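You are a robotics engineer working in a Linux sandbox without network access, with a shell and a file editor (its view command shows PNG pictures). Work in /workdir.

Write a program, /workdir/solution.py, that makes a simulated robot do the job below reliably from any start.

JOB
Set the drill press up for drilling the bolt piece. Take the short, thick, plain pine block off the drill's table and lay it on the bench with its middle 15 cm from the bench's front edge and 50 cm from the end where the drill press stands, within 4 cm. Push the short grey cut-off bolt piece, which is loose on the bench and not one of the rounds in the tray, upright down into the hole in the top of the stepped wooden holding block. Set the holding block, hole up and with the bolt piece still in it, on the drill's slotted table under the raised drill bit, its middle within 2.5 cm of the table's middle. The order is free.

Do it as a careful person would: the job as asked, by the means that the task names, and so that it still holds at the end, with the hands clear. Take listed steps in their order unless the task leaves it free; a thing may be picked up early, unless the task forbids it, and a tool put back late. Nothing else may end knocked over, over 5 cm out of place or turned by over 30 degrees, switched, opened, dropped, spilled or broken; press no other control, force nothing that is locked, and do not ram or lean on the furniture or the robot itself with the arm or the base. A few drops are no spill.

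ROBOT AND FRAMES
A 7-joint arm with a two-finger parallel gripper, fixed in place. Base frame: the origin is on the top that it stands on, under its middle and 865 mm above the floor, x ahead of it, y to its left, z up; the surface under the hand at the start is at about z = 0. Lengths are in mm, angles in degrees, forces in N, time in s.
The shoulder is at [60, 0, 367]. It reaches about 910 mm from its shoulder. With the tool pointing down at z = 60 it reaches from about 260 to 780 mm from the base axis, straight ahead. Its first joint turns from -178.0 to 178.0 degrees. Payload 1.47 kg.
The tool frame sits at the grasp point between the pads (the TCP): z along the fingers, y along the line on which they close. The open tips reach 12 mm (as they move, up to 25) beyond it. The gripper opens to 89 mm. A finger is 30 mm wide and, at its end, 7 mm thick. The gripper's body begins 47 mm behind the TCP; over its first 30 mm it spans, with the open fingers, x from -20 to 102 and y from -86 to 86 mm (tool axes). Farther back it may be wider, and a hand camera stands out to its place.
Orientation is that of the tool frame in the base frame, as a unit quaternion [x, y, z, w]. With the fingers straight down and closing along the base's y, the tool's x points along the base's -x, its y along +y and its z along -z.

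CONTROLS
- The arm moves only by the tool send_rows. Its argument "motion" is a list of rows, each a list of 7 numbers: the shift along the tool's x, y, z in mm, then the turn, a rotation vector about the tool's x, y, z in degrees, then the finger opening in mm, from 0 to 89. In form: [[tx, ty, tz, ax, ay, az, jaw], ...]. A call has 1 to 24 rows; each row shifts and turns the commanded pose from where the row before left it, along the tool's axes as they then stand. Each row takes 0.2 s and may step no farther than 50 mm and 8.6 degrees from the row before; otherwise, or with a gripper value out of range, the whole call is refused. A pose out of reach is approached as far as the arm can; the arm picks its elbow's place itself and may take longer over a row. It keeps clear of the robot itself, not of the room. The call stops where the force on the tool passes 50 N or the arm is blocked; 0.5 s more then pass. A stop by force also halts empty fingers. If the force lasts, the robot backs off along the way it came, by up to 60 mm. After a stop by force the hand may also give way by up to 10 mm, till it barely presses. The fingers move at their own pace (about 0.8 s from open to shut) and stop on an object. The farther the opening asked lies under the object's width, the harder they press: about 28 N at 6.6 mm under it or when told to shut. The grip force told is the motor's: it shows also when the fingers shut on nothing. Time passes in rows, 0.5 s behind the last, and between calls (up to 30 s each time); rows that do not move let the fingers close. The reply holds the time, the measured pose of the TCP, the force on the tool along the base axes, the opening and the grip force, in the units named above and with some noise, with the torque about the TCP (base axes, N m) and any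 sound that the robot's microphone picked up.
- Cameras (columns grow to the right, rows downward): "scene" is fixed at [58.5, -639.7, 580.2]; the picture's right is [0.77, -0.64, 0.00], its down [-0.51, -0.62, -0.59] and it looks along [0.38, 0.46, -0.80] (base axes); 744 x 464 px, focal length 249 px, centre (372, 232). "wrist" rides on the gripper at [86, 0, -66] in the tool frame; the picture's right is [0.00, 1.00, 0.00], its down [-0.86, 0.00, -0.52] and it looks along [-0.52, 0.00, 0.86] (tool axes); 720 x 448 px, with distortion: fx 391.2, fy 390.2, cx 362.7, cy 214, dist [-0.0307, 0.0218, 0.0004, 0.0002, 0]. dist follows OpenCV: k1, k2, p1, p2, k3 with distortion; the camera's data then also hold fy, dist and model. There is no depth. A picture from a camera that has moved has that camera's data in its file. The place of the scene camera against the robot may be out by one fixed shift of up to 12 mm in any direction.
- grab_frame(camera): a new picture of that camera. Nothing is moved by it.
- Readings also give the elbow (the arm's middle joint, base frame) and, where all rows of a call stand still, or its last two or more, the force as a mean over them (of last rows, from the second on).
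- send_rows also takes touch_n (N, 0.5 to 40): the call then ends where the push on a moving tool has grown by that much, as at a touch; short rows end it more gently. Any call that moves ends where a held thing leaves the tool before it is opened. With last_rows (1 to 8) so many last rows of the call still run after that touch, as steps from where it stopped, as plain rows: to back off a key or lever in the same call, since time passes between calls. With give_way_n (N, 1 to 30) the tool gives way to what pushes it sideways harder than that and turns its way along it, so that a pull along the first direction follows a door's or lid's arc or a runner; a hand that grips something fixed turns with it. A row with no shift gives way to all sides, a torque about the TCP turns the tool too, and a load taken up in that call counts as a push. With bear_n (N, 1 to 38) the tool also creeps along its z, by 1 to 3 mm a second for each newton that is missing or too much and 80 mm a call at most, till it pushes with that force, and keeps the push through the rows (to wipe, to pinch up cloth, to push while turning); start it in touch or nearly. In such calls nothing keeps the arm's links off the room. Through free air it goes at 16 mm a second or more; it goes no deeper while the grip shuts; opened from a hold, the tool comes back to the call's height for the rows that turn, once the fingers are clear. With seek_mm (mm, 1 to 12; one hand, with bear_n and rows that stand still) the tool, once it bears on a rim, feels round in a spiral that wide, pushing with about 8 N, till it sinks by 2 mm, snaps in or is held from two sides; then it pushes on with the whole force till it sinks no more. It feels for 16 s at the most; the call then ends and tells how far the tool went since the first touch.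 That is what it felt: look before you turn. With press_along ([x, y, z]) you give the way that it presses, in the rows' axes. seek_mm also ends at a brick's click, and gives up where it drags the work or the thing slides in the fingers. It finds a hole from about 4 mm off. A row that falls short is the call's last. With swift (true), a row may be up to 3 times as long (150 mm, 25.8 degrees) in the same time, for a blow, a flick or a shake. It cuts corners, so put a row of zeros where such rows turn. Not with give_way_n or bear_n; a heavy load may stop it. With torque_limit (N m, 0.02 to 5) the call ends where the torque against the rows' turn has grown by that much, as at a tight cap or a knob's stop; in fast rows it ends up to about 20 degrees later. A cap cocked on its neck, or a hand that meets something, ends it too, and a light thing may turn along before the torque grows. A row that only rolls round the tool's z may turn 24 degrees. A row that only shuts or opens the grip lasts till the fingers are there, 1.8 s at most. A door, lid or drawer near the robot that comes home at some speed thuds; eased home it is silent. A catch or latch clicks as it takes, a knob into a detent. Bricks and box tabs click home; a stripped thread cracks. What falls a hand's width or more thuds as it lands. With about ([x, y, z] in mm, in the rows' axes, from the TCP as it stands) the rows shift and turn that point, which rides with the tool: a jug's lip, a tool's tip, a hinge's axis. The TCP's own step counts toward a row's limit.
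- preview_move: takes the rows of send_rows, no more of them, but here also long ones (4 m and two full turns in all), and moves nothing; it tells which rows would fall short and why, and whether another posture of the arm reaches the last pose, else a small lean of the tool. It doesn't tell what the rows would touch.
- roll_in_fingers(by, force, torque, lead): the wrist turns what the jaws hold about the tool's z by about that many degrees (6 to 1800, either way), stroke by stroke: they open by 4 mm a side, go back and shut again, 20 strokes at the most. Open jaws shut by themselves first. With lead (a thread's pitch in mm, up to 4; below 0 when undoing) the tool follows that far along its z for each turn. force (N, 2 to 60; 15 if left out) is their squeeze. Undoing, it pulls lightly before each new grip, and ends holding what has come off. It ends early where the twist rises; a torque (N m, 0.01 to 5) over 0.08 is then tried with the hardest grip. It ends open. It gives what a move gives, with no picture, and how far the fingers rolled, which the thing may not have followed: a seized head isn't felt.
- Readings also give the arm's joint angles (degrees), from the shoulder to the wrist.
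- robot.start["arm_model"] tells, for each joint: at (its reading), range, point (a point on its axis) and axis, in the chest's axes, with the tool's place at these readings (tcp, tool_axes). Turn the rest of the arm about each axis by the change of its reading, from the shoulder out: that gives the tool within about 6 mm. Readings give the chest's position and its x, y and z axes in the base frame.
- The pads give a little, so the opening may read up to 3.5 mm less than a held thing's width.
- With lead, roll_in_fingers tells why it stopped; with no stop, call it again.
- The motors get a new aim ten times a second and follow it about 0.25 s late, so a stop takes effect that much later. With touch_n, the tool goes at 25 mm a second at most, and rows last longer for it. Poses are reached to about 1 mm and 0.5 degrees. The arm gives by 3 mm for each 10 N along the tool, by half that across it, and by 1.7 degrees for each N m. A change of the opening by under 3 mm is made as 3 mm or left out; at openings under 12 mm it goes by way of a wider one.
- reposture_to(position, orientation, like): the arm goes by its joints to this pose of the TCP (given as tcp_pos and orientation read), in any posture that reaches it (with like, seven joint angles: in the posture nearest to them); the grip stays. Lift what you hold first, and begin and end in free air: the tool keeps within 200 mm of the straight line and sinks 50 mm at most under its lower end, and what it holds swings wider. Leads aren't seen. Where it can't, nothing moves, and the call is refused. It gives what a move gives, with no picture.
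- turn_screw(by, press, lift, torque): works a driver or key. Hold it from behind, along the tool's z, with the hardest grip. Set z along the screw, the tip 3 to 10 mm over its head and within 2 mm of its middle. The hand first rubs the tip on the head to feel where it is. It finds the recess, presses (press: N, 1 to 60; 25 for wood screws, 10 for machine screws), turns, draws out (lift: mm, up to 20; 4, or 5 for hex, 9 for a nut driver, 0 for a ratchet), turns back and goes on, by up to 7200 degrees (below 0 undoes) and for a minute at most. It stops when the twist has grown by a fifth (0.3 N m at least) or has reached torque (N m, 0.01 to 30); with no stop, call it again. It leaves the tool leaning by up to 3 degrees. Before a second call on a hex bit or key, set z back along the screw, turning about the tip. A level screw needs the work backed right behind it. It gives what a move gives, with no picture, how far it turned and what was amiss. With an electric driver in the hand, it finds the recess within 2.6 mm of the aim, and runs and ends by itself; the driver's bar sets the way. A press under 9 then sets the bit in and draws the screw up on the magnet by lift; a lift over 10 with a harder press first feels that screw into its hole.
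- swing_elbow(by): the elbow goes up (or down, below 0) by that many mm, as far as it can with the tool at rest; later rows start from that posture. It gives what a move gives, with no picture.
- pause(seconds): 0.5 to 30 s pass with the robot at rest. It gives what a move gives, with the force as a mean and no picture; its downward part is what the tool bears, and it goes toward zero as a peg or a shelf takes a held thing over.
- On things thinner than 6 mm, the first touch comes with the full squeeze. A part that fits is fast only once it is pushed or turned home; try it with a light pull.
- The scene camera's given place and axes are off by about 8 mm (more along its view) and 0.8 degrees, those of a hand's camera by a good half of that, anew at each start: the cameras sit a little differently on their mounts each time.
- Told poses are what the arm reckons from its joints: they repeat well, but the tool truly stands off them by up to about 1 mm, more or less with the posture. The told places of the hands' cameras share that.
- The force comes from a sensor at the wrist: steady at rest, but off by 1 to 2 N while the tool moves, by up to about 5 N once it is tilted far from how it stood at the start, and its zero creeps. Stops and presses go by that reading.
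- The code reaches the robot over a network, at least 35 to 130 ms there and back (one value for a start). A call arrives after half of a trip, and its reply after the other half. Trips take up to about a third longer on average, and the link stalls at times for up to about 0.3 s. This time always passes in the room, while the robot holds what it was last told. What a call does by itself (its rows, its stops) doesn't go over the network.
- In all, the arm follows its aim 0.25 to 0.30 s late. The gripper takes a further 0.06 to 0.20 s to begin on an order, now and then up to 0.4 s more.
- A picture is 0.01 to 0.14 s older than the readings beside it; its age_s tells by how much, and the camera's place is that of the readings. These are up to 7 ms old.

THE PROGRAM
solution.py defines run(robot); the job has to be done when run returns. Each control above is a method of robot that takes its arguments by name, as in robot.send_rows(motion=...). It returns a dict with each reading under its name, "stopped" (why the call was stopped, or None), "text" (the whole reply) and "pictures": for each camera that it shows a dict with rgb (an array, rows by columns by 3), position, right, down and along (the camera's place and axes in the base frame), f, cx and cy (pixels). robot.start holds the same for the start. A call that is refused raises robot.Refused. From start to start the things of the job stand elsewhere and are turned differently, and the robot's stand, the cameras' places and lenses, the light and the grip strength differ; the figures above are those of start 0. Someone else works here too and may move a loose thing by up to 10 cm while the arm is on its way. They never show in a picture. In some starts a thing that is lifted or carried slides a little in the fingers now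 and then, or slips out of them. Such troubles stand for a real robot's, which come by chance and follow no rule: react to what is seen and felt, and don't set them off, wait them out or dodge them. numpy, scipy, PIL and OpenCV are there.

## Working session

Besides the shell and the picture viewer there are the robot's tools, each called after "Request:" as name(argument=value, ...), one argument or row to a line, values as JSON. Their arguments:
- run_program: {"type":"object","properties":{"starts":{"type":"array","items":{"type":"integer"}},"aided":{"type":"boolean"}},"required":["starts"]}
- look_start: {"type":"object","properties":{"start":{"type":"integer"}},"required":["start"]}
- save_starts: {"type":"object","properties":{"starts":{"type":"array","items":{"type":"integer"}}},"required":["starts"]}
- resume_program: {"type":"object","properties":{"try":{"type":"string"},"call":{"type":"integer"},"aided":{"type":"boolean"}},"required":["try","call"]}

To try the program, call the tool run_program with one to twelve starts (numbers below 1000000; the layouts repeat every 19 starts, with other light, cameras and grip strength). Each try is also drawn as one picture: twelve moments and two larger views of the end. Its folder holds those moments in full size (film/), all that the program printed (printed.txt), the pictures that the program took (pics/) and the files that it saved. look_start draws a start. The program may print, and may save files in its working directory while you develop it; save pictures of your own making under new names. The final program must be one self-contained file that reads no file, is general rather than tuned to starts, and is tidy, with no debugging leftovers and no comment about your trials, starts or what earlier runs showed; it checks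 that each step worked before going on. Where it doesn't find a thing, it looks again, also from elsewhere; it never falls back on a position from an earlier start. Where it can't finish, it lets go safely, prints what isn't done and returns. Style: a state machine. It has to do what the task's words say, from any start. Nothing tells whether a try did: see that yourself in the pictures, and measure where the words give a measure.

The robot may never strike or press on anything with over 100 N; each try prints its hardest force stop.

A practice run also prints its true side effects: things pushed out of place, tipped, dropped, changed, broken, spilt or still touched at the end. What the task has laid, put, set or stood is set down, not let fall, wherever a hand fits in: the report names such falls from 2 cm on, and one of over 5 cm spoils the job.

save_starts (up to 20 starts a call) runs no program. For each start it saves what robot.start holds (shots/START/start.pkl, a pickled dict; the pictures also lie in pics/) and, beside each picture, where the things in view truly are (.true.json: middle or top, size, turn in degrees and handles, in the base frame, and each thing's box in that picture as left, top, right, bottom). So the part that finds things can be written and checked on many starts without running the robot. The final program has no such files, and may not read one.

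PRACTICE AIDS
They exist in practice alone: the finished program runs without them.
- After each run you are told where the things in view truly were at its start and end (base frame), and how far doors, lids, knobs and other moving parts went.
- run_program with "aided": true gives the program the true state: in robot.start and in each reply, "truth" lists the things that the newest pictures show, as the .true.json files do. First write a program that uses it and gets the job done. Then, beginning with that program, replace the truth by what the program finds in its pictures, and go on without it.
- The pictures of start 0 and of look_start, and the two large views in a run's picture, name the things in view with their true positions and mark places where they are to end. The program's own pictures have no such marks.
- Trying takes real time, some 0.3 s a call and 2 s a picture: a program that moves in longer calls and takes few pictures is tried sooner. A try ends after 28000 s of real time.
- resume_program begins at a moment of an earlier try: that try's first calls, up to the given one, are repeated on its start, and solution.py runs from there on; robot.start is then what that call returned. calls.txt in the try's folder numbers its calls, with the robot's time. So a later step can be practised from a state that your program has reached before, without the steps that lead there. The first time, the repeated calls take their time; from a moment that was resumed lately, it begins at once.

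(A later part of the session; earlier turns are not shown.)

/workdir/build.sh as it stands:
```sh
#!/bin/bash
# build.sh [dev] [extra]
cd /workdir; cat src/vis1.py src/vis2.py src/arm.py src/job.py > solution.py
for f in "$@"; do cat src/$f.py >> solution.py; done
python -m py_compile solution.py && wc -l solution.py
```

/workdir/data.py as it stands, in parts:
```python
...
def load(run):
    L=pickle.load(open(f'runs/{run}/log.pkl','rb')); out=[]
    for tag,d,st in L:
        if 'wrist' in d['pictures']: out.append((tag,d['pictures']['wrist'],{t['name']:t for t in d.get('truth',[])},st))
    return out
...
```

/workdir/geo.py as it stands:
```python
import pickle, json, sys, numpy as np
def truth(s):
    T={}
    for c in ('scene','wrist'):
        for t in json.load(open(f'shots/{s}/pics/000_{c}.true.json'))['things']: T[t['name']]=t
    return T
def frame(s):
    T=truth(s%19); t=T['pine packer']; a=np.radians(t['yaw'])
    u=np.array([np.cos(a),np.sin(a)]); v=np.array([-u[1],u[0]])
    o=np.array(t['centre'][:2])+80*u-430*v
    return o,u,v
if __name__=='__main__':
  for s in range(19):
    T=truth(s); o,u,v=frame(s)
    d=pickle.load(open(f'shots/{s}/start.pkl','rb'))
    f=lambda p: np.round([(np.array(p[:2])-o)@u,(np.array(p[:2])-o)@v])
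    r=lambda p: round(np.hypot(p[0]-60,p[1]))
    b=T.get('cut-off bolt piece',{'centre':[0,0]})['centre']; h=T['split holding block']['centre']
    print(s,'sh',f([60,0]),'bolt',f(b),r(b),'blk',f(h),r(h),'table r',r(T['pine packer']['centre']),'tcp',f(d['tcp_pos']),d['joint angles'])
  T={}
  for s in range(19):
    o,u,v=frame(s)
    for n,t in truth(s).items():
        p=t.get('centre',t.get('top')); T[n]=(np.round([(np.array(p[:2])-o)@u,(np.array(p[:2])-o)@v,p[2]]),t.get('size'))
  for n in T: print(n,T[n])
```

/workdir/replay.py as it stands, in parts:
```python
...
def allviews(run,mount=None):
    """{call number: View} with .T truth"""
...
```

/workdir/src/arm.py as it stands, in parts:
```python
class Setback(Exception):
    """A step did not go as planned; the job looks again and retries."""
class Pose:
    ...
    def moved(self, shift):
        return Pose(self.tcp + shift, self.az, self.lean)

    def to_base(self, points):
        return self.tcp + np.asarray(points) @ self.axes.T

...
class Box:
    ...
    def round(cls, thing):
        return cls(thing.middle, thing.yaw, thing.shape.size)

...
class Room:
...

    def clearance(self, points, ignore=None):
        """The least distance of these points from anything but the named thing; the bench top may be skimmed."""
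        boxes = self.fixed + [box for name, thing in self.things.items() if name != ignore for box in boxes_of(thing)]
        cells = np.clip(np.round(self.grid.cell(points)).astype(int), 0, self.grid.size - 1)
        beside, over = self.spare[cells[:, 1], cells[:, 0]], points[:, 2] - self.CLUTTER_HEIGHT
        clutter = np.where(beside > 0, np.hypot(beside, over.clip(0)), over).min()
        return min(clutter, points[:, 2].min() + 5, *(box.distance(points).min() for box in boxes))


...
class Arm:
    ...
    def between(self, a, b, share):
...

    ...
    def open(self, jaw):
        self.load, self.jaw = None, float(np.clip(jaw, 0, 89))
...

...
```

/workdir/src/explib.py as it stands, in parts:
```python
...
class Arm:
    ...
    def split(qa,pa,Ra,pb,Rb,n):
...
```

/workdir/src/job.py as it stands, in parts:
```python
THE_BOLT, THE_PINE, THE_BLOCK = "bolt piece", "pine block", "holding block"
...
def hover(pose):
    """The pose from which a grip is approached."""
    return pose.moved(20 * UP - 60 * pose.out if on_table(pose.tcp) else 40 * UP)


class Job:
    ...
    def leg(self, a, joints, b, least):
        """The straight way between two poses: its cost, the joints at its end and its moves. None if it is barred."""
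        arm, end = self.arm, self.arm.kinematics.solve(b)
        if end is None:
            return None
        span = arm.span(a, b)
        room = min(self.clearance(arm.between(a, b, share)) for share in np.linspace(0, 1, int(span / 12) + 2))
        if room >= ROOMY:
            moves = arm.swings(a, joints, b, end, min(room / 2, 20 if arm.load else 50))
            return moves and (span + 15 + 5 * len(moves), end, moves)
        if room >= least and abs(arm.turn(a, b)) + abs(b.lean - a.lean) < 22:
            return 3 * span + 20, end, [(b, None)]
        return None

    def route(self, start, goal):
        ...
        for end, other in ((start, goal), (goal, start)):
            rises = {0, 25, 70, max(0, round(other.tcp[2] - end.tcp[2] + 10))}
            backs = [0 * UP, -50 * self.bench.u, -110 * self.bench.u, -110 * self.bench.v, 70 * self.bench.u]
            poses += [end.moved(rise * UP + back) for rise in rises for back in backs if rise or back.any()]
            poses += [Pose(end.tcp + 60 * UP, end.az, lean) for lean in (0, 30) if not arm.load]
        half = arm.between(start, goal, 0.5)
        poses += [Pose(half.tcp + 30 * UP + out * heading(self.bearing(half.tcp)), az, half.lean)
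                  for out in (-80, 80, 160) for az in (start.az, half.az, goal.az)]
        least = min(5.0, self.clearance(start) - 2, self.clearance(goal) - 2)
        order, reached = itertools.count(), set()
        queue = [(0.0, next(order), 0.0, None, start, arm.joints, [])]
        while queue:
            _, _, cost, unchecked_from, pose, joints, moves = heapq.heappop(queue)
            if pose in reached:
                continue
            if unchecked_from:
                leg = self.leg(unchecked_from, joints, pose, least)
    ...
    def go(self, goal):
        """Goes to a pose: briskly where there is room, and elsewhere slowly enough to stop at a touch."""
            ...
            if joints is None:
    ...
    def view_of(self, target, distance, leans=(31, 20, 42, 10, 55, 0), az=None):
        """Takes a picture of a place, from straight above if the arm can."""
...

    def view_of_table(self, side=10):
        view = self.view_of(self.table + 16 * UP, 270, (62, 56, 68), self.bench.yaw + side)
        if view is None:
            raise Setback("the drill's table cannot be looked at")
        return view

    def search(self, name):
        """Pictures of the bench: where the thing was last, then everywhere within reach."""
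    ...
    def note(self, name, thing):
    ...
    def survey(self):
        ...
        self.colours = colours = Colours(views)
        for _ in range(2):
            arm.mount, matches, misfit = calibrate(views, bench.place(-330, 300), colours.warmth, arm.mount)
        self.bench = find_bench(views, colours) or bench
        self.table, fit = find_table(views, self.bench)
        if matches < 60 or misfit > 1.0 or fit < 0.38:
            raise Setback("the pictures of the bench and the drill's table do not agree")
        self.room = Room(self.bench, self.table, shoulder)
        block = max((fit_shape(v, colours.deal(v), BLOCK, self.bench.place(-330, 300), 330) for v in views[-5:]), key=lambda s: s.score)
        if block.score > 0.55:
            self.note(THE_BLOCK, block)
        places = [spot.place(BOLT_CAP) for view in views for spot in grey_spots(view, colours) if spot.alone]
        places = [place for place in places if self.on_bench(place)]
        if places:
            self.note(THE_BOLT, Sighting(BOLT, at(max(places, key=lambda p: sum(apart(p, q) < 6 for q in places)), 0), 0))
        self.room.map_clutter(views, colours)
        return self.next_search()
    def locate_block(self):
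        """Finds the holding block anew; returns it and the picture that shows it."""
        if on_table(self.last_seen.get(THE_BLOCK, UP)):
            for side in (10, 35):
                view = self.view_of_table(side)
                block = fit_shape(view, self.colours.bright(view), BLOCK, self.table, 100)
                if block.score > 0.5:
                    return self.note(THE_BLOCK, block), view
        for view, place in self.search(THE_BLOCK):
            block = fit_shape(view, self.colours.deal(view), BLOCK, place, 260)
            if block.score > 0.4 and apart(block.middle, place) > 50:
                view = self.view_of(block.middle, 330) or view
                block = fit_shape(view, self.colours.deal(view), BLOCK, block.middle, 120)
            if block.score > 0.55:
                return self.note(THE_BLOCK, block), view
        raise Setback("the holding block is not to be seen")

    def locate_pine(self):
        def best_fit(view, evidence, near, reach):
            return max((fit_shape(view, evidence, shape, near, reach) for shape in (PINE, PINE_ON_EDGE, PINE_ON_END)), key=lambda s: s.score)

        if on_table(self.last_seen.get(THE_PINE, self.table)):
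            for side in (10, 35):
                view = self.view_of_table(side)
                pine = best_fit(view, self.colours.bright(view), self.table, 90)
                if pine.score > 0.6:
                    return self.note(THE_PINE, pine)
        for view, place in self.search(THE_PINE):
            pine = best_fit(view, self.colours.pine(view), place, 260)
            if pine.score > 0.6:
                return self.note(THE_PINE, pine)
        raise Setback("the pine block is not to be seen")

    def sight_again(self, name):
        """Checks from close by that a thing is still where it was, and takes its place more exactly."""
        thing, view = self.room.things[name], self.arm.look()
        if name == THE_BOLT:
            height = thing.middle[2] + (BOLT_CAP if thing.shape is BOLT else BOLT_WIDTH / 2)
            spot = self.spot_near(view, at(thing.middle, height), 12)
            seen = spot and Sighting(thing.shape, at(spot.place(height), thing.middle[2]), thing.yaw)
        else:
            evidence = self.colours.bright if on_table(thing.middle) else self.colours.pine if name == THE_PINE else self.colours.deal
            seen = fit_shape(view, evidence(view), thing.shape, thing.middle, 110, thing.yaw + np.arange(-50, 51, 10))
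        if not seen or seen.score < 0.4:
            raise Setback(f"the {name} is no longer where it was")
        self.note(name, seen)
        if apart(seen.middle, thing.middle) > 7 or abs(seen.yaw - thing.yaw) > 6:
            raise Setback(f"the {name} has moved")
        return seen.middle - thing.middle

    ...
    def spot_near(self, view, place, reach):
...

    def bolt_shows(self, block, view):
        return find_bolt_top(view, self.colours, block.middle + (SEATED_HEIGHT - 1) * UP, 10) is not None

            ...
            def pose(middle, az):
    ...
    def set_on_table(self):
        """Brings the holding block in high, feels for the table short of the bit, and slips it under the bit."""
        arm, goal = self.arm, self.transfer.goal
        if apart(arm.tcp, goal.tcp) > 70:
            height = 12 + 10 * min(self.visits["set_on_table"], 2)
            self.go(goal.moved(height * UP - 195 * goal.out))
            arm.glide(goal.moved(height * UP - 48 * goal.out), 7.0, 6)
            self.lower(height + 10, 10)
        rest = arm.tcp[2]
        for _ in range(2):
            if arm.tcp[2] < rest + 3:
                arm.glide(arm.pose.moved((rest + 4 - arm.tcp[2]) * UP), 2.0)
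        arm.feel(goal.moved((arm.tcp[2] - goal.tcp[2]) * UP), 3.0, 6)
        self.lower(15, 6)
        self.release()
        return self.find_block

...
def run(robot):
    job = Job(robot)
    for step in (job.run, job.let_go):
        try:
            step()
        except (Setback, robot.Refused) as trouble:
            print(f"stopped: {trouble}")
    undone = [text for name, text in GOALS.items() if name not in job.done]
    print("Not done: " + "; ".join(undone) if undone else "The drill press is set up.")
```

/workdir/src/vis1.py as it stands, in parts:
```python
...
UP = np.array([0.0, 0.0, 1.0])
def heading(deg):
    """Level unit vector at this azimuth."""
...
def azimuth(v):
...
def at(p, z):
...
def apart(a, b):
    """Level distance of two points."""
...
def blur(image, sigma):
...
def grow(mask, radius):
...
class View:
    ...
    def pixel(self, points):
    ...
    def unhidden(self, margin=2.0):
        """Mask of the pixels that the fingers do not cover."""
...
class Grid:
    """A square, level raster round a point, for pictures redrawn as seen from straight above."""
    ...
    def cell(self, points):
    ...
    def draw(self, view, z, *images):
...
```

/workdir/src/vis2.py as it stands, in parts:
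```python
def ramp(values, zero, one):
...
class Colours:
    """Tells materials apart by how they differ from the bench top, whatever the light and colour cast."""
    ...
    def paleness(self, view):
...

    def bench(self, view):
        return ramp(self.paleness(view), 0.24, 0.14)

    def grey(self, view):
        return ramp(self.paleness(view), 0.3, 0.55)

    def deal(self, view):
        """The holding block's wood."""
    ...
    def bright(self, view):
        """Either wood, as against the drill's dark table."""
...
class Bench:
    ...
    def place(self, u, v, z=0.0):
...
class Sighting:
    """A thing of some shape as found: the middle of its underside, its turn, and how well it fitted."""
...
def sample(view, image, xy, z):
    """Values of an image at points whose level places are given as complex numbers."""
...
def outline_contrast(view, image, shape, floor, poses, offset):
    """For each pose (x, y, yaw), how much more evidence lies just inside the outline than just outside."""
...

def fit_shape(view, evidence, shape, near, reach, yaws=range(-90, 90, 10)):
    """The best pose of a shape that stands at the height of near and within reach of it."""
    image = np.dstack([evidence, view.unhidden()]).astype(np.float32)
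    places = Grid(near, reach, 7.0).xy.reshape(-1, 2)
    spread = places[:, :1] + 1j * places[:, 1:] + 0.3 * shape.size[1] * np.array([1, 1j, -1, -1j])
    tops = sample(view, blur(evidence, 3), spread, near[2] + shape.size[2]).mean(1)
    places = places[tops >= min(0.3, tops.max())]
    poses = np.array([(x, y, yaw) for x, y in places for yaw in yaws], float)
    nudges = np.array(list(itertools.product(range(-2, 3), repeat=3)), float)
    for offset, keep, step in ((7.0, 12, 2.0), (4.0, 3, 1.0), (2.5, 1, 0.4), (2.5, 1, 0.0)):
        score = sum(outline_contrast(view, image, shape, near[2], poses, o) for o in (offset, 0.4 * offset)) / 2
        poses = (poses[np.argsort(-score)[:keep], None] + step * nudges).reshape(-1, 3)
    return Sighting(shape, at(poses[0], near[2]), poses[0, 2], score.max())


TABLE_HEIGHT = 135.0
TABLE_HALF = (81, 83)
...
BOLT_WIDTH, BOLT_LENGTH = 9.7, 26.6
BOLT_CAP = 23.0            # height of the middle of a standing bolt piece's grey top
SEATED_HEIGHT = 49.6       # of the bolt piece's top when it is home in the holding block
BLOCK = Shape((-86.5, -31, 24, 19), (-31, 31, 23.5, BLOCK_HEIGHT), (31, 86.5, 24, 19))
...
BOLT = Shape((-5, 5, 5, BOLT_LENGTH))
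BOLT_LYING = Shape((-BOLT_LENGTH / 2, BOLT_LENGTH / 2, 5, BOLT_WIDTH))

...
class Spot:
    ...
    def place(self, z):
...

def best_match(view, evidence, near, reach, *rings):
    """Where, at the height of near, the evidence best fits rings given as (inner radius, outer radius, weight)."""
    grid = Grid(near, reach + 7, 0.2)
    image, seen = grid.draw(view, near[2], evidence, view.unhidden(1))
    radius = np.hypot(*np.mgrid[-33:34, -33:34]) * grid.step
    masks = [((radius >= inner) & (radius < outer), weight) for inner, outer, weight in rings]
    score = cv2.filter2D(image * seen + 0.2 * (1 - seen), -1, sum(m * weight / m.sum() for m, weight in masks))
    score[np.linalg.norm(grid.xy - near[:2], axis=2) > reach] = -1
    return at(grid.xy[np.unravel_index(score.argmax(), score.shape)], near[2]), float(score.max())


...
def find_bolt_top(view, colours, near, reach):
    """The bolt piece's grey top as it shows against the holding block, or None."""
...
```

View /workdir/v/l.png

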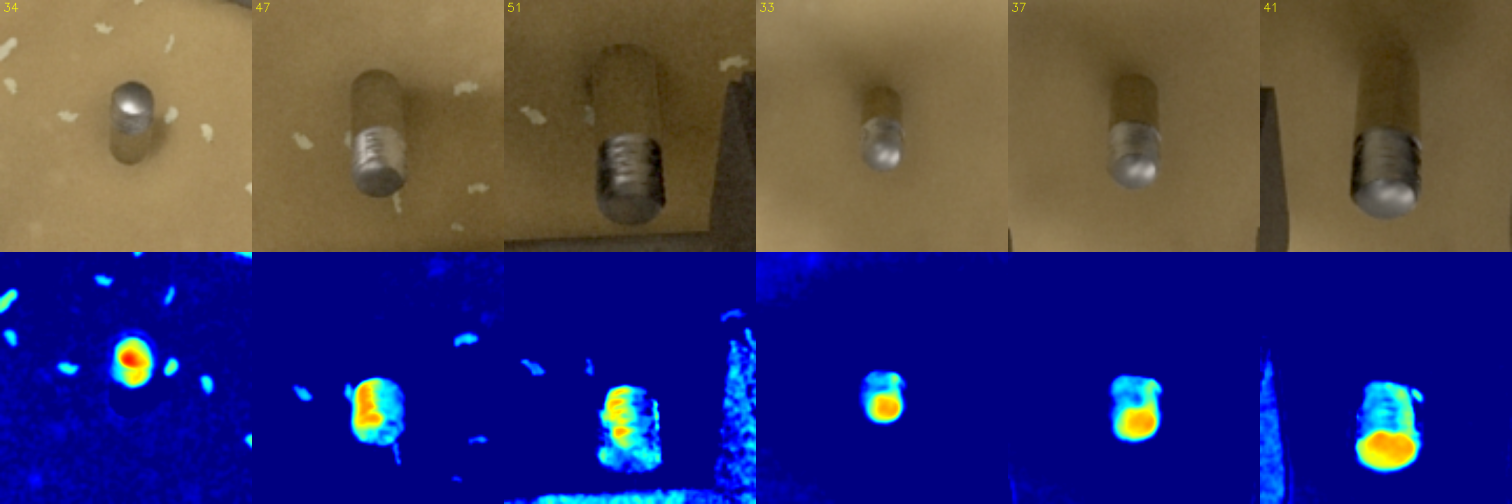

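```bash
cd /workdir && cat > t8.py <<'E'
from replay import *
def match_outline(view, evidence, middle, points, reach):
    """Where, level with middle and within reach of it, a convex body best shows in the evidence; also how well."""
    scale = view.focal[0] / np.linalg.norm(middle - view.eye)
    half = int(scale * (np.linalg.norm(points, axis=1).max() + 4))
    body = np.zeros((2 * half + 1,) * 2, np.uint8)
    hull = cv2.convexHull(np.round(8 * (view.pixel(middle + points) - view.pixel(middle) + half)).astype(np.int32))
    body = cv2.fillConvexPoly(body, hull, 1, shift=3) > 0
    seen = np.float32(view.unhidden(1))
    inner, outer = (cv2.filter2D(np.float32(evidence) * seen, -1, np.float32(m)) / cv2.filter2D(seen, -1, np.float32(m)).clip(0.6 * m.sum())
                    for m in (body, grow(body, 2 * scale) & ~body))
    grid = Grid(middle, reach, 0.2)
    score, = grid.draw(view, middle[2], inner - outer)
    return at(grid.xy[np.unravel_index(score.argmax(), score.shape)], middle[2]), float(score.max())
data=[]
for run in ('008_start5','009_start11','009_start18','009_start15','009_start2'):
    V=allviews(run); vs=list(V.values()); C=Colours(vs[:8]); g=[]
    for n,v in V.items():
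        t=v.T.get('cut-off bolt piece')
        if t and t['centre'][2]==14 and np.linalg.norm(v.eye-t['centre'])<230 and n<60: g.append((n,v,C,np.array(t['centre'],float)))
    data.append(g)
for z0,z1,z2,r in((17.5,25.5,27,4.85),(17,25,26.6,4.7),(16,25,26.6,4.7),(18,25,26.6,4.7),(17,26,27.5,4.7)):
    print(z0,z1,z2,r)
    pts=np.array([rr*heading(a)+(z-22)*UP for a in range(0,360,30) for rr,z in((r,z0),(r,z1),(2,z2))])
    for g in data:
        o='';ref=None
        for n,v,C,b in g:
            p,s=match_outline(v,ramp(C.paleness(v),.06,.24),at(b,22),pts,12)
            if ref is None: ref=p
            d=v.tool[:,1]; e=p-ref
            o+=' | %d a%.0f %.1f %.1f s%.2f'%(n,np.degrees(np.arctan2(apart(v.eye,b),v.eye[2]-b[2])),e@np.cross(UP,d),e@d,s)
        print(o)
E
python t8.py; grep -B14 -A6 "slipped" runs/009_start15/trace.txt | cut -c1-190
```

```text
17.5 25.5 27 4.85
 | 30 a0 0.0 0.0 s0.71 | 33 a26 0.4 0.7 s0.81 | 37 a33 0.0 0.8 s0.83 | 41 a43 -0.1 0.9 s0.78
 | 31 a1 0.0 0.0 s0.71 | 34 a25 0.9 0.1 s0.80 | 47 a39 0.1 -0.7 s0.81 | 51 a52 -1.0 -0.3 s0.69
 | 30 a1 0.0 0.0 s0.77 | 33 a26 -0.3 0.3 s0.78 | 37 a32 -0.4 0.7 s0.75 | 41 a42 -0.9 0.8 s0.70
 | 30 a2 0.0 0.0 s0.81 | 33 a28 -0.8 0.4 s0.80 | 37 a28 -0.4 -0.0 s0.82 | 41 a37 -0.4 -0.0 s0.76
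 | 32 a1 0.0 0.0 s0.74 | 35 a27 -0.8 -0.3 s0.84 | 39 a34 -1.1 -0.3 s0.86 | 43 a44 -1.7 -0.7 s0.78
17 25 26.6 4.7
 | 30 a0 0.0 0.0 s0.72 | 33 a26 0.3 0.3 s0.86 | 37 a33 -0.3 0.5 s0.85 | 41 a43 -0.8 0.7 s0.82
 | 31 a1 0.0 0.0 s0.70 | 34 a25 0.9 0.1 s0.81 | 47 a39 -0.2 -0.4 s0.83 | 51 a52 -1.3 -0.0 s0.73
 | 30 a1 0.0 0.0 s0.79 | 33 a26 -0.0 0.3 s0.76 | 37 a32 -0.4 0.7 s0.75 | 41 a42 -1.0 0.7 s0.72
 | 30 a2 0.0 0.0 s0.81 | 33 a28 -0.8 0.4 s0.81 | 37 a28 -0.6 0.2 s0.84 | 41 a37 -0.8 0.2 s0.78
 | 32 a1 0.0 0.0 s0.75 | 35 a27 -0.7 -0.5 s0.85 | 39 a34 -1.2 -0.5 s0.85 | 43 a44 -1.9 -0.7 s0.80
16 25 26.6 4.7
 | 30 a0 0.0 0.0 s0.72 | 33 a26 -0.1 0.3 s0.84 | 37 a33 -0.5 0.4 s0.83 | 41 a43 -1.1 0.5 s0.79
 | 31 a1 0.0 0.0 s0.70 | 34 a25 1.1 0.0 s0.81 | 47 a39 -0.2 -0.4 s0.79 | 51 a52 -1.7 -0.1 s0.68
 | 30 a1 0.0 0.0 s0.79 | 33 a26 -0.3 0.3 s0.76 | 37 a32 -0.7 0.7 s0.75 | 41 a42 -1.7 0.8 s0.70
 | 30 a2 0.0 0.0 s0.82 | 33 a28 -1.2 0.4 s0.80 | 37 a28 -0.8 0.2 s0.83 | 41 a37 -1.2 0.2 s0.77
 | 32 a1 0.0 0.0 s0.75 | 35 a27 -0.8 -0.3 s0.83 | 39 a34 -1.2 -0.5 s0.84 | 43 a44 -2.4 -0.8 s0.77
18 25 26.6 4.7
 | 30 a0 0.0 0.0 s0.72 | 33 a26 0.3 0.3 s0.87 | 37 a33 0.1 0.4 s0.85 | 41 a43 -0.5 0.6 s0.82
 | 31 a1 0.0 0.0 s0.70 | 34 a25 0.4 0.0 s0.82 | 47 a39 0.3 -0.3 s0.85 | 51 a52 -0.7 -0.1 s0.73
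 | 30 a1 0.0 0.0 s0.79 | 33 a26 -0.0 0.6 s0.75 | 37 a32 0.1 0.7 s0.76 | 41 a42 -0.3 0.6 s0.70
 | 30 a2 0.0 0.0 s0.81 | 33 a28 -0.4 0.4 s0.80 | 37 a28 -0.4 0.2 s0.85 | 41 a37 -0.8 -0.0 s0.76
 | 32 a1 0.0 0.0 s0.75 | 35 a27 -0.3 -0.3 s0.85 | 39 a34 -0.8 -0.3 s0.85 | 43 a44 -1.4 -0.6 s0.78
17 26 27.5 4.7
 | 30 a0 0.0 0.0 s0.73 | 33 a26 0.5 0.3 s0.84 | 37 a33 0.1 0.4 s0.82 | 41 a43 -0.5 0.6 s0.78
 | 31 a1 0.0 0.0 s0.70 | 34 a25 0.7 0.2 s0.81 | 47 a39 0.6 -0.8 s0.78 | 51 a52 -0.3 -0.3 s0.68
 | 30 a1 0.0 0.0 s0.79 | 33 a26 -0.0 0.3 s0.77 | 37 a32 0.1 0.7 s0.73 | 41 a42 -0.6 0.8 s0.69
 | 30 a2 0.0 0.0 s0.81 | 33 a28 -0.8 0.4 s0.80 | 37 a28 -0.4 0.2 s0.83 | 41 a37 -0.4 0.4 s0.76
 | 32 a1 0.0 0.0 s0.75 | 35 a27 -0.3 -0.3 s0.83 | 39 a34 -0.8 -0.6 s0.84 | 43 a44 -1.5 -0.8 s0.77
107 send 1  t147 [-237.4  140.4  228.8] az-5 l31 F [ 0.5 -0.4 -0.4] g 69.9 0.0 [ -6  32   0 104   0  14  -1] 
108 repo 0  t149 [-230.3  139.3  154.1] az-3 l44 F [ 0.5 -0.6 -0.4] g 69.9 0.1 [ -9  43   4 109  -1 -16  -3] 
109 repo 0  t150 [-222.4  138.3   80.5] az-2 l57 F [ 0.9 -0.3 -0.4] g 69.9 0.0 [-12  62   6 102  -6 -40  -4] 
111 PIC  pin [-499.2  150.9   16. ] y90 t0 cut [-194.3  137.6   36. ] y-34 t0 spl [-199.3  138.6   23. ] y-1 t0
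   note holding block [-198.1  137.4    0. ] y-2.2 s0.84 [173.   48.   46.5]
112 send 1  t152 [-221.6  138.    79.9] az-2 l57 F [ 0.4 -0.3 -0.5] g 69.9 0.1 [-12  62   6 101  -6 -40  -4] 
113 send 8 {'touch_n': 8} t154 [-221.5  137.6   40.2] az-2 l57 F [ 0.5  0.  -0.7] g 69.9 0.1 [-12  69   6  96  -6 -41  -4] 
115 PIC  pin [-499.2  150.9   16. ] y90 t0 cut [-194.3  137.6   36. ] y-34 t0 spl [-199.3  138.6   23. ] y-1 t0
   note holding block [-198.5  137.     0. ] y-1.4 s0.80 [173.   48.   46.5]
116 send 1  t157 [-221.7  137.9   40.2] az-1 l57 F [ 0.2 -0.2 -0.5] g 48.3 27.8 [-12  69   6  96  -6 -41  -4] 
117 send 1  t158 [-221.7  137.8   40.2] az-2 l57 F [ 1.3 -0.4  0.1] g 48.3 27.6 [-12  69   6  96  -6 -41  -4] 
118 send 4  t160 [-221.9  138.7   79.8] az-1 l57 F [ 0.4 -0.2 -1.9] g 48.3 27.5 [-11  62   6 102  -5 -40  -4] 
== set_on_table
119 repo 0  t161 [-260.6  238.6  138.6] az-1 l57 F [ 0.1 -0.2 -0.5] g 16.5 2.4 [ 12  49  -8 117   5 -42   5] the held thing left the tool; the commanded pose is now the measured o
!! set_on_table: the holding block slipped out of the fingers
== recover
121 send 1  t164 [-260.6  238.6  138.4] az-1 l57 F [ 0.6  0.  -0.6] g 21.9 0.0 [ 12  49  -8 117   5 -42   5] 
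== find_block
122 repo 0  t166 [-275.5  236.2  229.2] az3 l31 F [0.2 0.  0. ] g 21.9 0.1 [  1  25   1 114  -3  10   2] 
124 PIC  pin [-499.2  150.9   16. ] y90 t0 cut [-248.9  235.8   36. ] y-21 t0 spl [-254.9  235.8   23. ] y6 t0
   note holding block [-255.1  234.8    0. ] y5.0 s0.82 [173.   48.   46.5]
```

```bash
cd /workdir && python - <<'E'
p='src/vis2.py'; s=open(p).read()
s=s.replace('''    def bench(self, view):
        return ramp(self.paleness(view), 0.24, 0.14)

    def grey(self, view):
        return ramp(self.paleness(view), 0.3, 0.55)

''','''    def steel(self, view):
        return ramp(self.paleness(view), 0.06, 0.24)

''')
a=s.index('def fit_shape'); b=s.index('TABLE_HEIGHT =')
s=s[:a]+'''def fit_shape(views, evidence, shape, near, reach, yaws=range(-90, 90, 10)):
    """The best pose of a shape that stands at the height of near and within reach of it."""
    images = [np.dstack([evidence(view), view.unhidden()]).astype(np.float32) for view in views]
    places = Grid(near, reach, 7.0).xy.reshape(-1, 2)
    spread = places[:, :1] + 1j * places[:, 1:] + 0.3 * shape.size[1] * np.array([1, 1j, -1, -1j])
    tops = sample(views[0], blur(images[0][..., 0], 3), spread, near[2] + shape.size[2]).mean(1)
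    places = places[tops >= min(0.3, tops.max())]
    poses = np.array([(x, y, yaw) for x, y in places for yaw in yaws], float)
    nudges = np.array(list(itertools.product(range(-2, 3), repeat=3)), float)
    for offset, keep, step in ((7.0, 12, 2.0), (4.0, 3, 1.0), (2.5, 1, 0.4), (2.5, 1, 0.0)):
        score = np.mean([outline_contrast(view, image, shape, near[2], poses, share * offset)
                         for view, image in zip(views, images) for share in (1, 0.4)], axis=0)
        poses = (poses[np.argsort(-score)[:keep], None] + step * nudges).reshape(-1, 3)
    return Sighting(shape, at(poses[0], near[2]), poses[0, 2], score.max())


'''+s[b:]
s=s.replace('''def best_match(''','''def match_outline(view, evidence, foot, points, reach):
    """Where, level with its foot and within reach of it, a convex body shows best in the evidence; also how well."""
    middle, points = foot + points.mean(0), points - points.mean(0)
    scale = view.focal[0] / np.linalg.norm(middle - view.eye)
    half = int(scale * (np.linalg.norm(points, axis=1).max() + 4))
    hull = cv2.convexHull(np.round(8 * (view.pixel(middle + points) - view.pixel(middle) + half)).astype(np.int32))
    body = cv2.fillConvexPoly(np.zeros((2 * half + 1,) * 2, np.uint8), hull, 1, shift=3) > 0
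    seen = np.float32(view.unhidden(1))
    inner, outer = (cv2.filter2D(np.float32(evidence) * seen, -1, mask) / cv2.filter2D(seen, -1, mask).clip(0.6 * mask.sum())
                    for mask in np.float32([body, grow(body, 2 * scale) & ~body]))
    grid = Grid(middle, reach, 0.2)
    score, = grid.draw(view, middle[2], inner - outer)
    return foot + at(grid.xy[np.unravel_index(score.argmax(), score.shape)] - middle[:2], 0), float(score.max())


def best_match(''')
s=s.replace('''BOLT_LYING =''','''BOLT_TOP = np.array([r * heading(a) + z * UP for a in range(0, 360, 30) for r, z in ((4.7, 18.3), (4.7, 25.4), (2, 27))])
BOLT_LYING =''')
open(p,'w').write(s)

p='src/arm.py'; s=open(p).read()
s=s.replace('''    def clearance(self, points, ignore=None):
        """The least''','''    def beside_clutter(self, points):
        """The level distance of each point from the clutter."""
        cells = np.clip(np.round(self.grid.cell(points)).astype(int), 0, self.grid.size - 1)
        return self.spare[cells[:, 1], cells[:, 0]]

    def clearance(self, points, ignore=None):
        """The least''')
s=s.replace('''        cells = np.clip(np.round(self.grid.cell(points)).astype(int), 0, self.grid.size - 1)
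        beside, over = self.spare[cells[:, 1], cells[:, 0]], points''','''        beside, over = self.beside_clutter(points), points''')
open(p,'w').write(s)

p='src/job.py'; s=open(p).read()
s=s.replace('''        room = min(self.clearance(arm.between(a, b, share)) for share in np.linspace(0, 1, int(span / 12) + 2))
''','''        way = [arm.between(a, b, share) for share in np.linspace(0, 1, int(span / 12) + 2)]
        room = min(map(self.clearance, way))
        if arm.load:
            span *= 1 + 3 * np.mean(self.room.beside_clutter([pose.to_base(arm.load.middle) for pose in way]) < 50)
''')
s=s.replace('''        least = min(5.0,''','''        if arm.load:
            poses += [half.moved(20 * UP + reach * heading(azimuth(goal.tcp - start.tcp) + 90)) for reach in (-150, -80, 80, 150)]
        least = min(5.0,''')
s=s.replace('''    def view_of_table(self, side=10):
        view = self.view_of(self.table + 16 * UP, 270, (62, 56, 68), self.bench.yaw + side)
        if view is None:
            raise Setback("the drill's table cannot be looked at")
        return view
''','''    def views_of_table(self):
        views = [self.view_of(self.table + 16 * UP, 270, leans, self.bench.yaw + side) for side, leans in ((35, (66, 60)), (5, (60, 56, 68)))]
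        if not any(views):
            raise Setback("the drill's table cannot be looked at")
        return [view for view in views if view]
''')
s=s.replace("fit_shape(v, colours.deal(v), BLOCK,","fit_shape([v], colours.deal, BLOCK,")
s=s.replace('''            for side in (10, 35):
                view = self.view_of_table(side)
                block = fit_shape(view, self.colours.bright(view), BLOCK, self.table, 100)
                if block.score > 0.5:
                    return self.note(THE_BLOCK, block), view
''','''            views = self.views_of_table()
            block = fit_shape(views, self.colours.bright, BLOCK, self.table, 100)
            if block.score > 0.45:
                return self.note(THE_BLOCK, block), views
''')
s=s.replace("fit_shape(view, self.colours.deal(view),","fit_shape([view], self.colours.deal,")
s=s.replace("return self.note(THE_BLOCK, block), view\n","return self.note(THE_BLOCK, block), [view]\n").replace("the picture that shows it","the pictures that show it")
s=s.replace("def best_fit(view, evidence","def best_fit(views, evidence").replace("fit_shape(view, evidence, shape, near, reach) for","fit_shape(views, evidence, shape, near, reach) for")
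s=s.replace('''            for side in (10, 35):
                view = self.view_of_table(side)
                pine = best_fit(view, self.colours.bright(view), self.table, 90)
                if pine.score > 0.6:
                    return self.note(THE_PINE, pine)
''','''            pine = best_fit(self.views_of_table(), self.colours.bright, self.table, 90)
            if pine.score > 0.6:
                return self.note(THE_PINE, pine)
''')
s=s.replace("best_fit(view, self.colours.pine(view),","best_fit([view], self.colours.pine,")
s=s.replace('''            height = thing.middle[2] + (BOLT_CAP if thing.shape is BOLT else BOLT_WIDTH / 2)
            spot = self.spot_near(view, at(thing.middle, height), 12)
            seen = spot and Sighting(thing.shape, at(spot.place(height), thing.middle[2]), thing.yaw)
''','''            place, score = match_outline(view, self.colours.steel(view), thing.middle, BOLT_TOP, 12)
            seen = Sighting(thing.shape, place, thing.yaw, score)
''')
s=s.replace("fit_shape(view, evidence(view), thing.shape","fit_shape([view], evidence, thing.shape").replace("if not seen or seen.score","if seen.score")
s=s.replace('''    def bolt_shows(self, block, view):
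        return find_bolt_top(view, self.colours, block.middle + (SEATED_HEIGHT - 1) * UP, 10) is not None''','''    def bolt_shows(self, block, views):
        return any(find_bolt_top(view, self.colours, block.middle + (SEATED_HEIGHT - 1) * UP, 10) is not None for view in views)''')
s=s.replace("self.go(goal.moved(height * UP - 195 * goal.out))","self.go(goal.moved(height * UP - 48 * goal.out - 150 * self.bench.v))")
s=s.replace("Brings the holding block in high,","Brings the holding block in high from the front,")
s=s.replace("else 40 * UP)","else 45 * UP)")
open(p,'w').write(s)
E
./build.sh dev; cat sim.py
```

```text
1289 solution.py
"""kinematic test bed: perfect perception, checks planning only"""
import pickle,sys,time
exec(''.join(open(f'/workdir/src/{n}.py').read() for n in('vis1','vis2','arm','job')))
from geo import frame,truth
np.set_printoptions(precision=0,suppress=True,linewidth=200)
CL=np.load('clutter.npy')
class Fake:
    class Refused(Exception): pass
    def __init__(s,n):
        s.start=pickle.load(open(f'shots/{n}/start.pkl','rb')); s.p=np.array(s.start['tcp_pos']); s.R=Rotation.from_quat(s.start['orientation']); s.q=np.array(s.start['joint angles']); s.gap=89; s.n=0; s.stray=0; s.crept=0
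    def rep(s,stop=None):
        s.n+=1; return dict(tcp_pos=s.p.copy(),orientation=s.R.as_quat(),finger_gap=s.gap,grasp_force=25,stopped=stop,force=[0,0,0],**{'joint angles':s.q})
    def pause(s,seconds): return s.rep()
    def reposture_to(s,position,orientation,like):
        A=s.job.arm; P,Q,_,_=A.kinematics.forward((s.q+like)/2); R=Rotation.from_quat(orientation)
        pts=hand_points(s.gap)
        if A.load: pts=np.r_[pts,A.load.points]; s.stray=max(s.stray,np.degrees(np.linalg.norm(Q[2]-(R.as_matrix()[2]+s.R.as_matrix()[2])/2)))
        if s.job.room:
            c=s.job.room.clearance(P+pts@Q.T)
            if c<7: print('   TIGHT swing',round(c),s.job.bench.local(P))
        s.p,s.R,s.q=np.array(position),R,np.array(like)
        if VERB: print('    swing',s.job.bench.local(s.p),s.q)
        return s.rep()
    def send_rows(s,motion,about=(0,0,0),bear_n=0,**k):
        p0=s.p.copy()
        for r in motion:
            a=s.p+s.R.apply(np.add(about,r[:3])); s.R=s.R*Rotation.from_rotvec(r[3:6],degrees=True); s.p=a-s.R.apply(about)
            s.gap=r[6] if r[6]>0 or not s.job.transfer or s.job.cur=='press_bolt' else s.job.transfer.width
        q=s.job.arm.kinematics.solve(Pose(s.p,azimuth(s.R.as_matrix()[:,1])+90,np.degrees(np.arctan2(s.R.as_matrix()[2,0],-s.R.as_matrix()[2,2]))))
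        if q is not None: s.q=q
        s.crept=max(s.crept,np.linalg.norm(s.p-p0) if k.get('touch_n')==12 else 0)
        if VERB: print('    rows',s.job.bench.local(s.p),q,k)
        return s.rep()
def find_hole(view,colours,near,reach): return near
class Sim(Job):
    cur=None
    def setup(self,n,things):
        o,u,v=frame(n); self.bench=b=Bench(at(o,0),azimuth(u)); self.table=b.place(-80,450,135); self.arm.robot.job=self
        self.T={k:Sighting(sh,b.place(*p),b.yaw+y) for k,(sh,p,y) in things.items()}; self.arm.look=lambda:1
    def survey(self):
        b=self.bench; t=b.place(-400,180); p=self.arm.aimed_at(t,self.bearing(t),15,380); self.arm.swing(p,self.arm.kinematics.solve(p))
        self.room=R=Room(b,self.table,self.arm.kinematics.points[0]); l=b.local(np.dstack([R.grid.xy,0*R.spare]))
        m=CL[np.clip((l[...,1]+100)/2,0,449).astype(int),np.clip((l[...,0]+900)/2,0,499).astype(int)]&(l[...,1]>25)
        R.spare=cv2.distanceTransform(np.uint8(~m),cv2.DIST_L2,5)*2
        for k in (THE_BOLT,THE_BLOCK): self.note(k,self.T[k])
        return self.next_search()
    def see(self,k):
        t=self.T[k]
        if on_table(t.middle): self.view_of_table()
        elif self.view_of(t.middle,330) is None: print('   no view',k)
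        return self.note(k,t)
    def locate_block(self): return self.see(THE_BLOCK),1
    def locate_pine(self): return self.see(THE_PINE)
    def locate_bolt(self):
        t=self.see(THE_BOLT); p=t.middle+15*UP
        if not (self.view_of(p,190) and self.view_of(p,190,[l for l in ASLANT if abs(l-self.arm.pose.lean)>20])): raise Setback('no close view')
        return t
    def sight_again(self,n): return 0*UP
    def bolt_shows(self,*a): return True
    def lower(self,d,force=8):
        a=self.arm; z=a.pose.to_base(a.load.points)[:,2].min(); a.glide(a.pose.moved(((135 if z>130 else 0)-z)*UP))
    def release(self):
        a=self.arm; t=self.transfer; old=self.T[t.name]; m=a.pose.to_base(a.load.middle); sh=old.shape; yaw=old.yaw+a.pose.az-t.grip.az
        if abs(a.pose.lean-t.grip.lean)>45: sh={BOLT_LYING:BOLT}.get(sh,PINE)
        self.T[t.name]=Sighting(sh,at(m,135 if m[2]>100 else 0),yaw); super().release()
    def press_bolt(self):
        self.cur='press_bolt'; r=super().press_bolt(); self.cur=None; return r
def layout(n):
    T=truth(n); o,u,v=frame(n); b=Bench(at(o,0),azimuth(u)); f=lambda k:b.local(T[k]['centre'])*[1,1,0]
    return {THE_BOLT:(BOLT,f('cut-off bolt piece') if n!=1 else np.array([-300,330,0.]),0),THE_BLOCK:(BLOCK,f('split holding block'),0),THE_PINE:(PINE,np.array([-80,430,135.]),0)}
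VERB=False
def trial(n,things,label=''):
    global print
    import builtins; msgs=[]; print=(lambda *a:msgs.append(' '.join(map(str,a)))) if not VERB else builtins.print
    t=time.time(); r=Fake(n); j=Sim(r); j.setup(n,things); j.run(); print=builtins.print
    ok=len(j.done)==3
    if not ok or msgs or not label: print(n,label,'OK' if ok else 'FAIL','calls',r.n,'picks',j.visits['pick_up'],'tilt %.0f crept %.0f'%(r.stray,r.crept),'%.1fs'%(time.time()-t),sorted(set(msgs)),flush=True)
    return ok
if __name__=='__main__':
    VERB=len(sys.argv)==2
    for n in (map(int,sys.argv[1:]) if sys.argv[1:] else range(19)): trial(n,layout(n))
```

```bash
cd /workdir && sed -i 's/self.view_of_table()/self.views_of_table()/' sim.py && timeout 500 python sim.py 2>&1 | awk '{printf "%s | ", $0} END{print ""}' | sed 's/ calls//g; s/picks 3 //g'
cat > summ.py <<'E'
"""summ.py PREFIX: one line per run with the last true places and the setbacks"""
import sys,glob,re
for d in sorted(glob.glob(f'runs/{sys.argv[1]}*')):
    L=open(d+'/trace.txt').read().splitlines(); last={}
    for l in L:
        if ' PIC ' in l:
            for m in re.finditer(r'(pin|cut|spl) (\[.*?\] y\S+ t\S+)',l): last[m.group(1)]=re.sub(r' +',' ',m.group(2))
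    print(d[5:],last,'refused',sum('REFUSED' in l for l in L),'minscore',min([re.search(r' s(-?\d\.\d+)',l).group(1) for l in L if ' note ' in l] or [0]))
    n=0
    for l in L:
        if l[:1].isdigit(): n=l.split()[0]
        if l.startswith('!!') and 'is set up' not in l or 'Error' in l: print('    ',n,l[:110])
E
```

```text
0  OK 103 tilt 1 crept 56 6.9s [] | 1  OK 106 tilt 1 crept 56 7.2s [] | 2  OK 104 tilt 2 crept 56 6.6s [] | 3  OK 106 tilt 1 crept 56 7.8s [] | 4  OK 105 tilt 3 crept 56 12.7s [] | 5  OK 100 tilt 1 crept 56 8.1s [] | 6  OK 106 tilt 1 crept 56 6.7s [] | 7  OK 98 tilt 3 crept 56 7.2s [] | 8  OK 105 tilt 3 crept 56 6.8s [] | 9  OK 107 tilt 1 crept 56 6.2s [] | 10  OK 100 tilt 1 crept 56 5.6s [] | 11  OK 124 tilt 1 crept 56 7.7s [] | 12  OK 109 tilt 3 crept 56 7.6s [] | 13  OK 101 tilt 1 crept 56 5.7s [] | 14  OK 101 tilt 1 crept 56 5.8s [] | 15  OK 97 tilt 2 crept 56 5.6s [] | 16  OK 94 tilt 2 crept 56 5.5s [] | 17  OK 102 tilt 3 crept 56 7.2s [] | 18  OK 108 tilt 2 crept 56 6.8s [] | 
```

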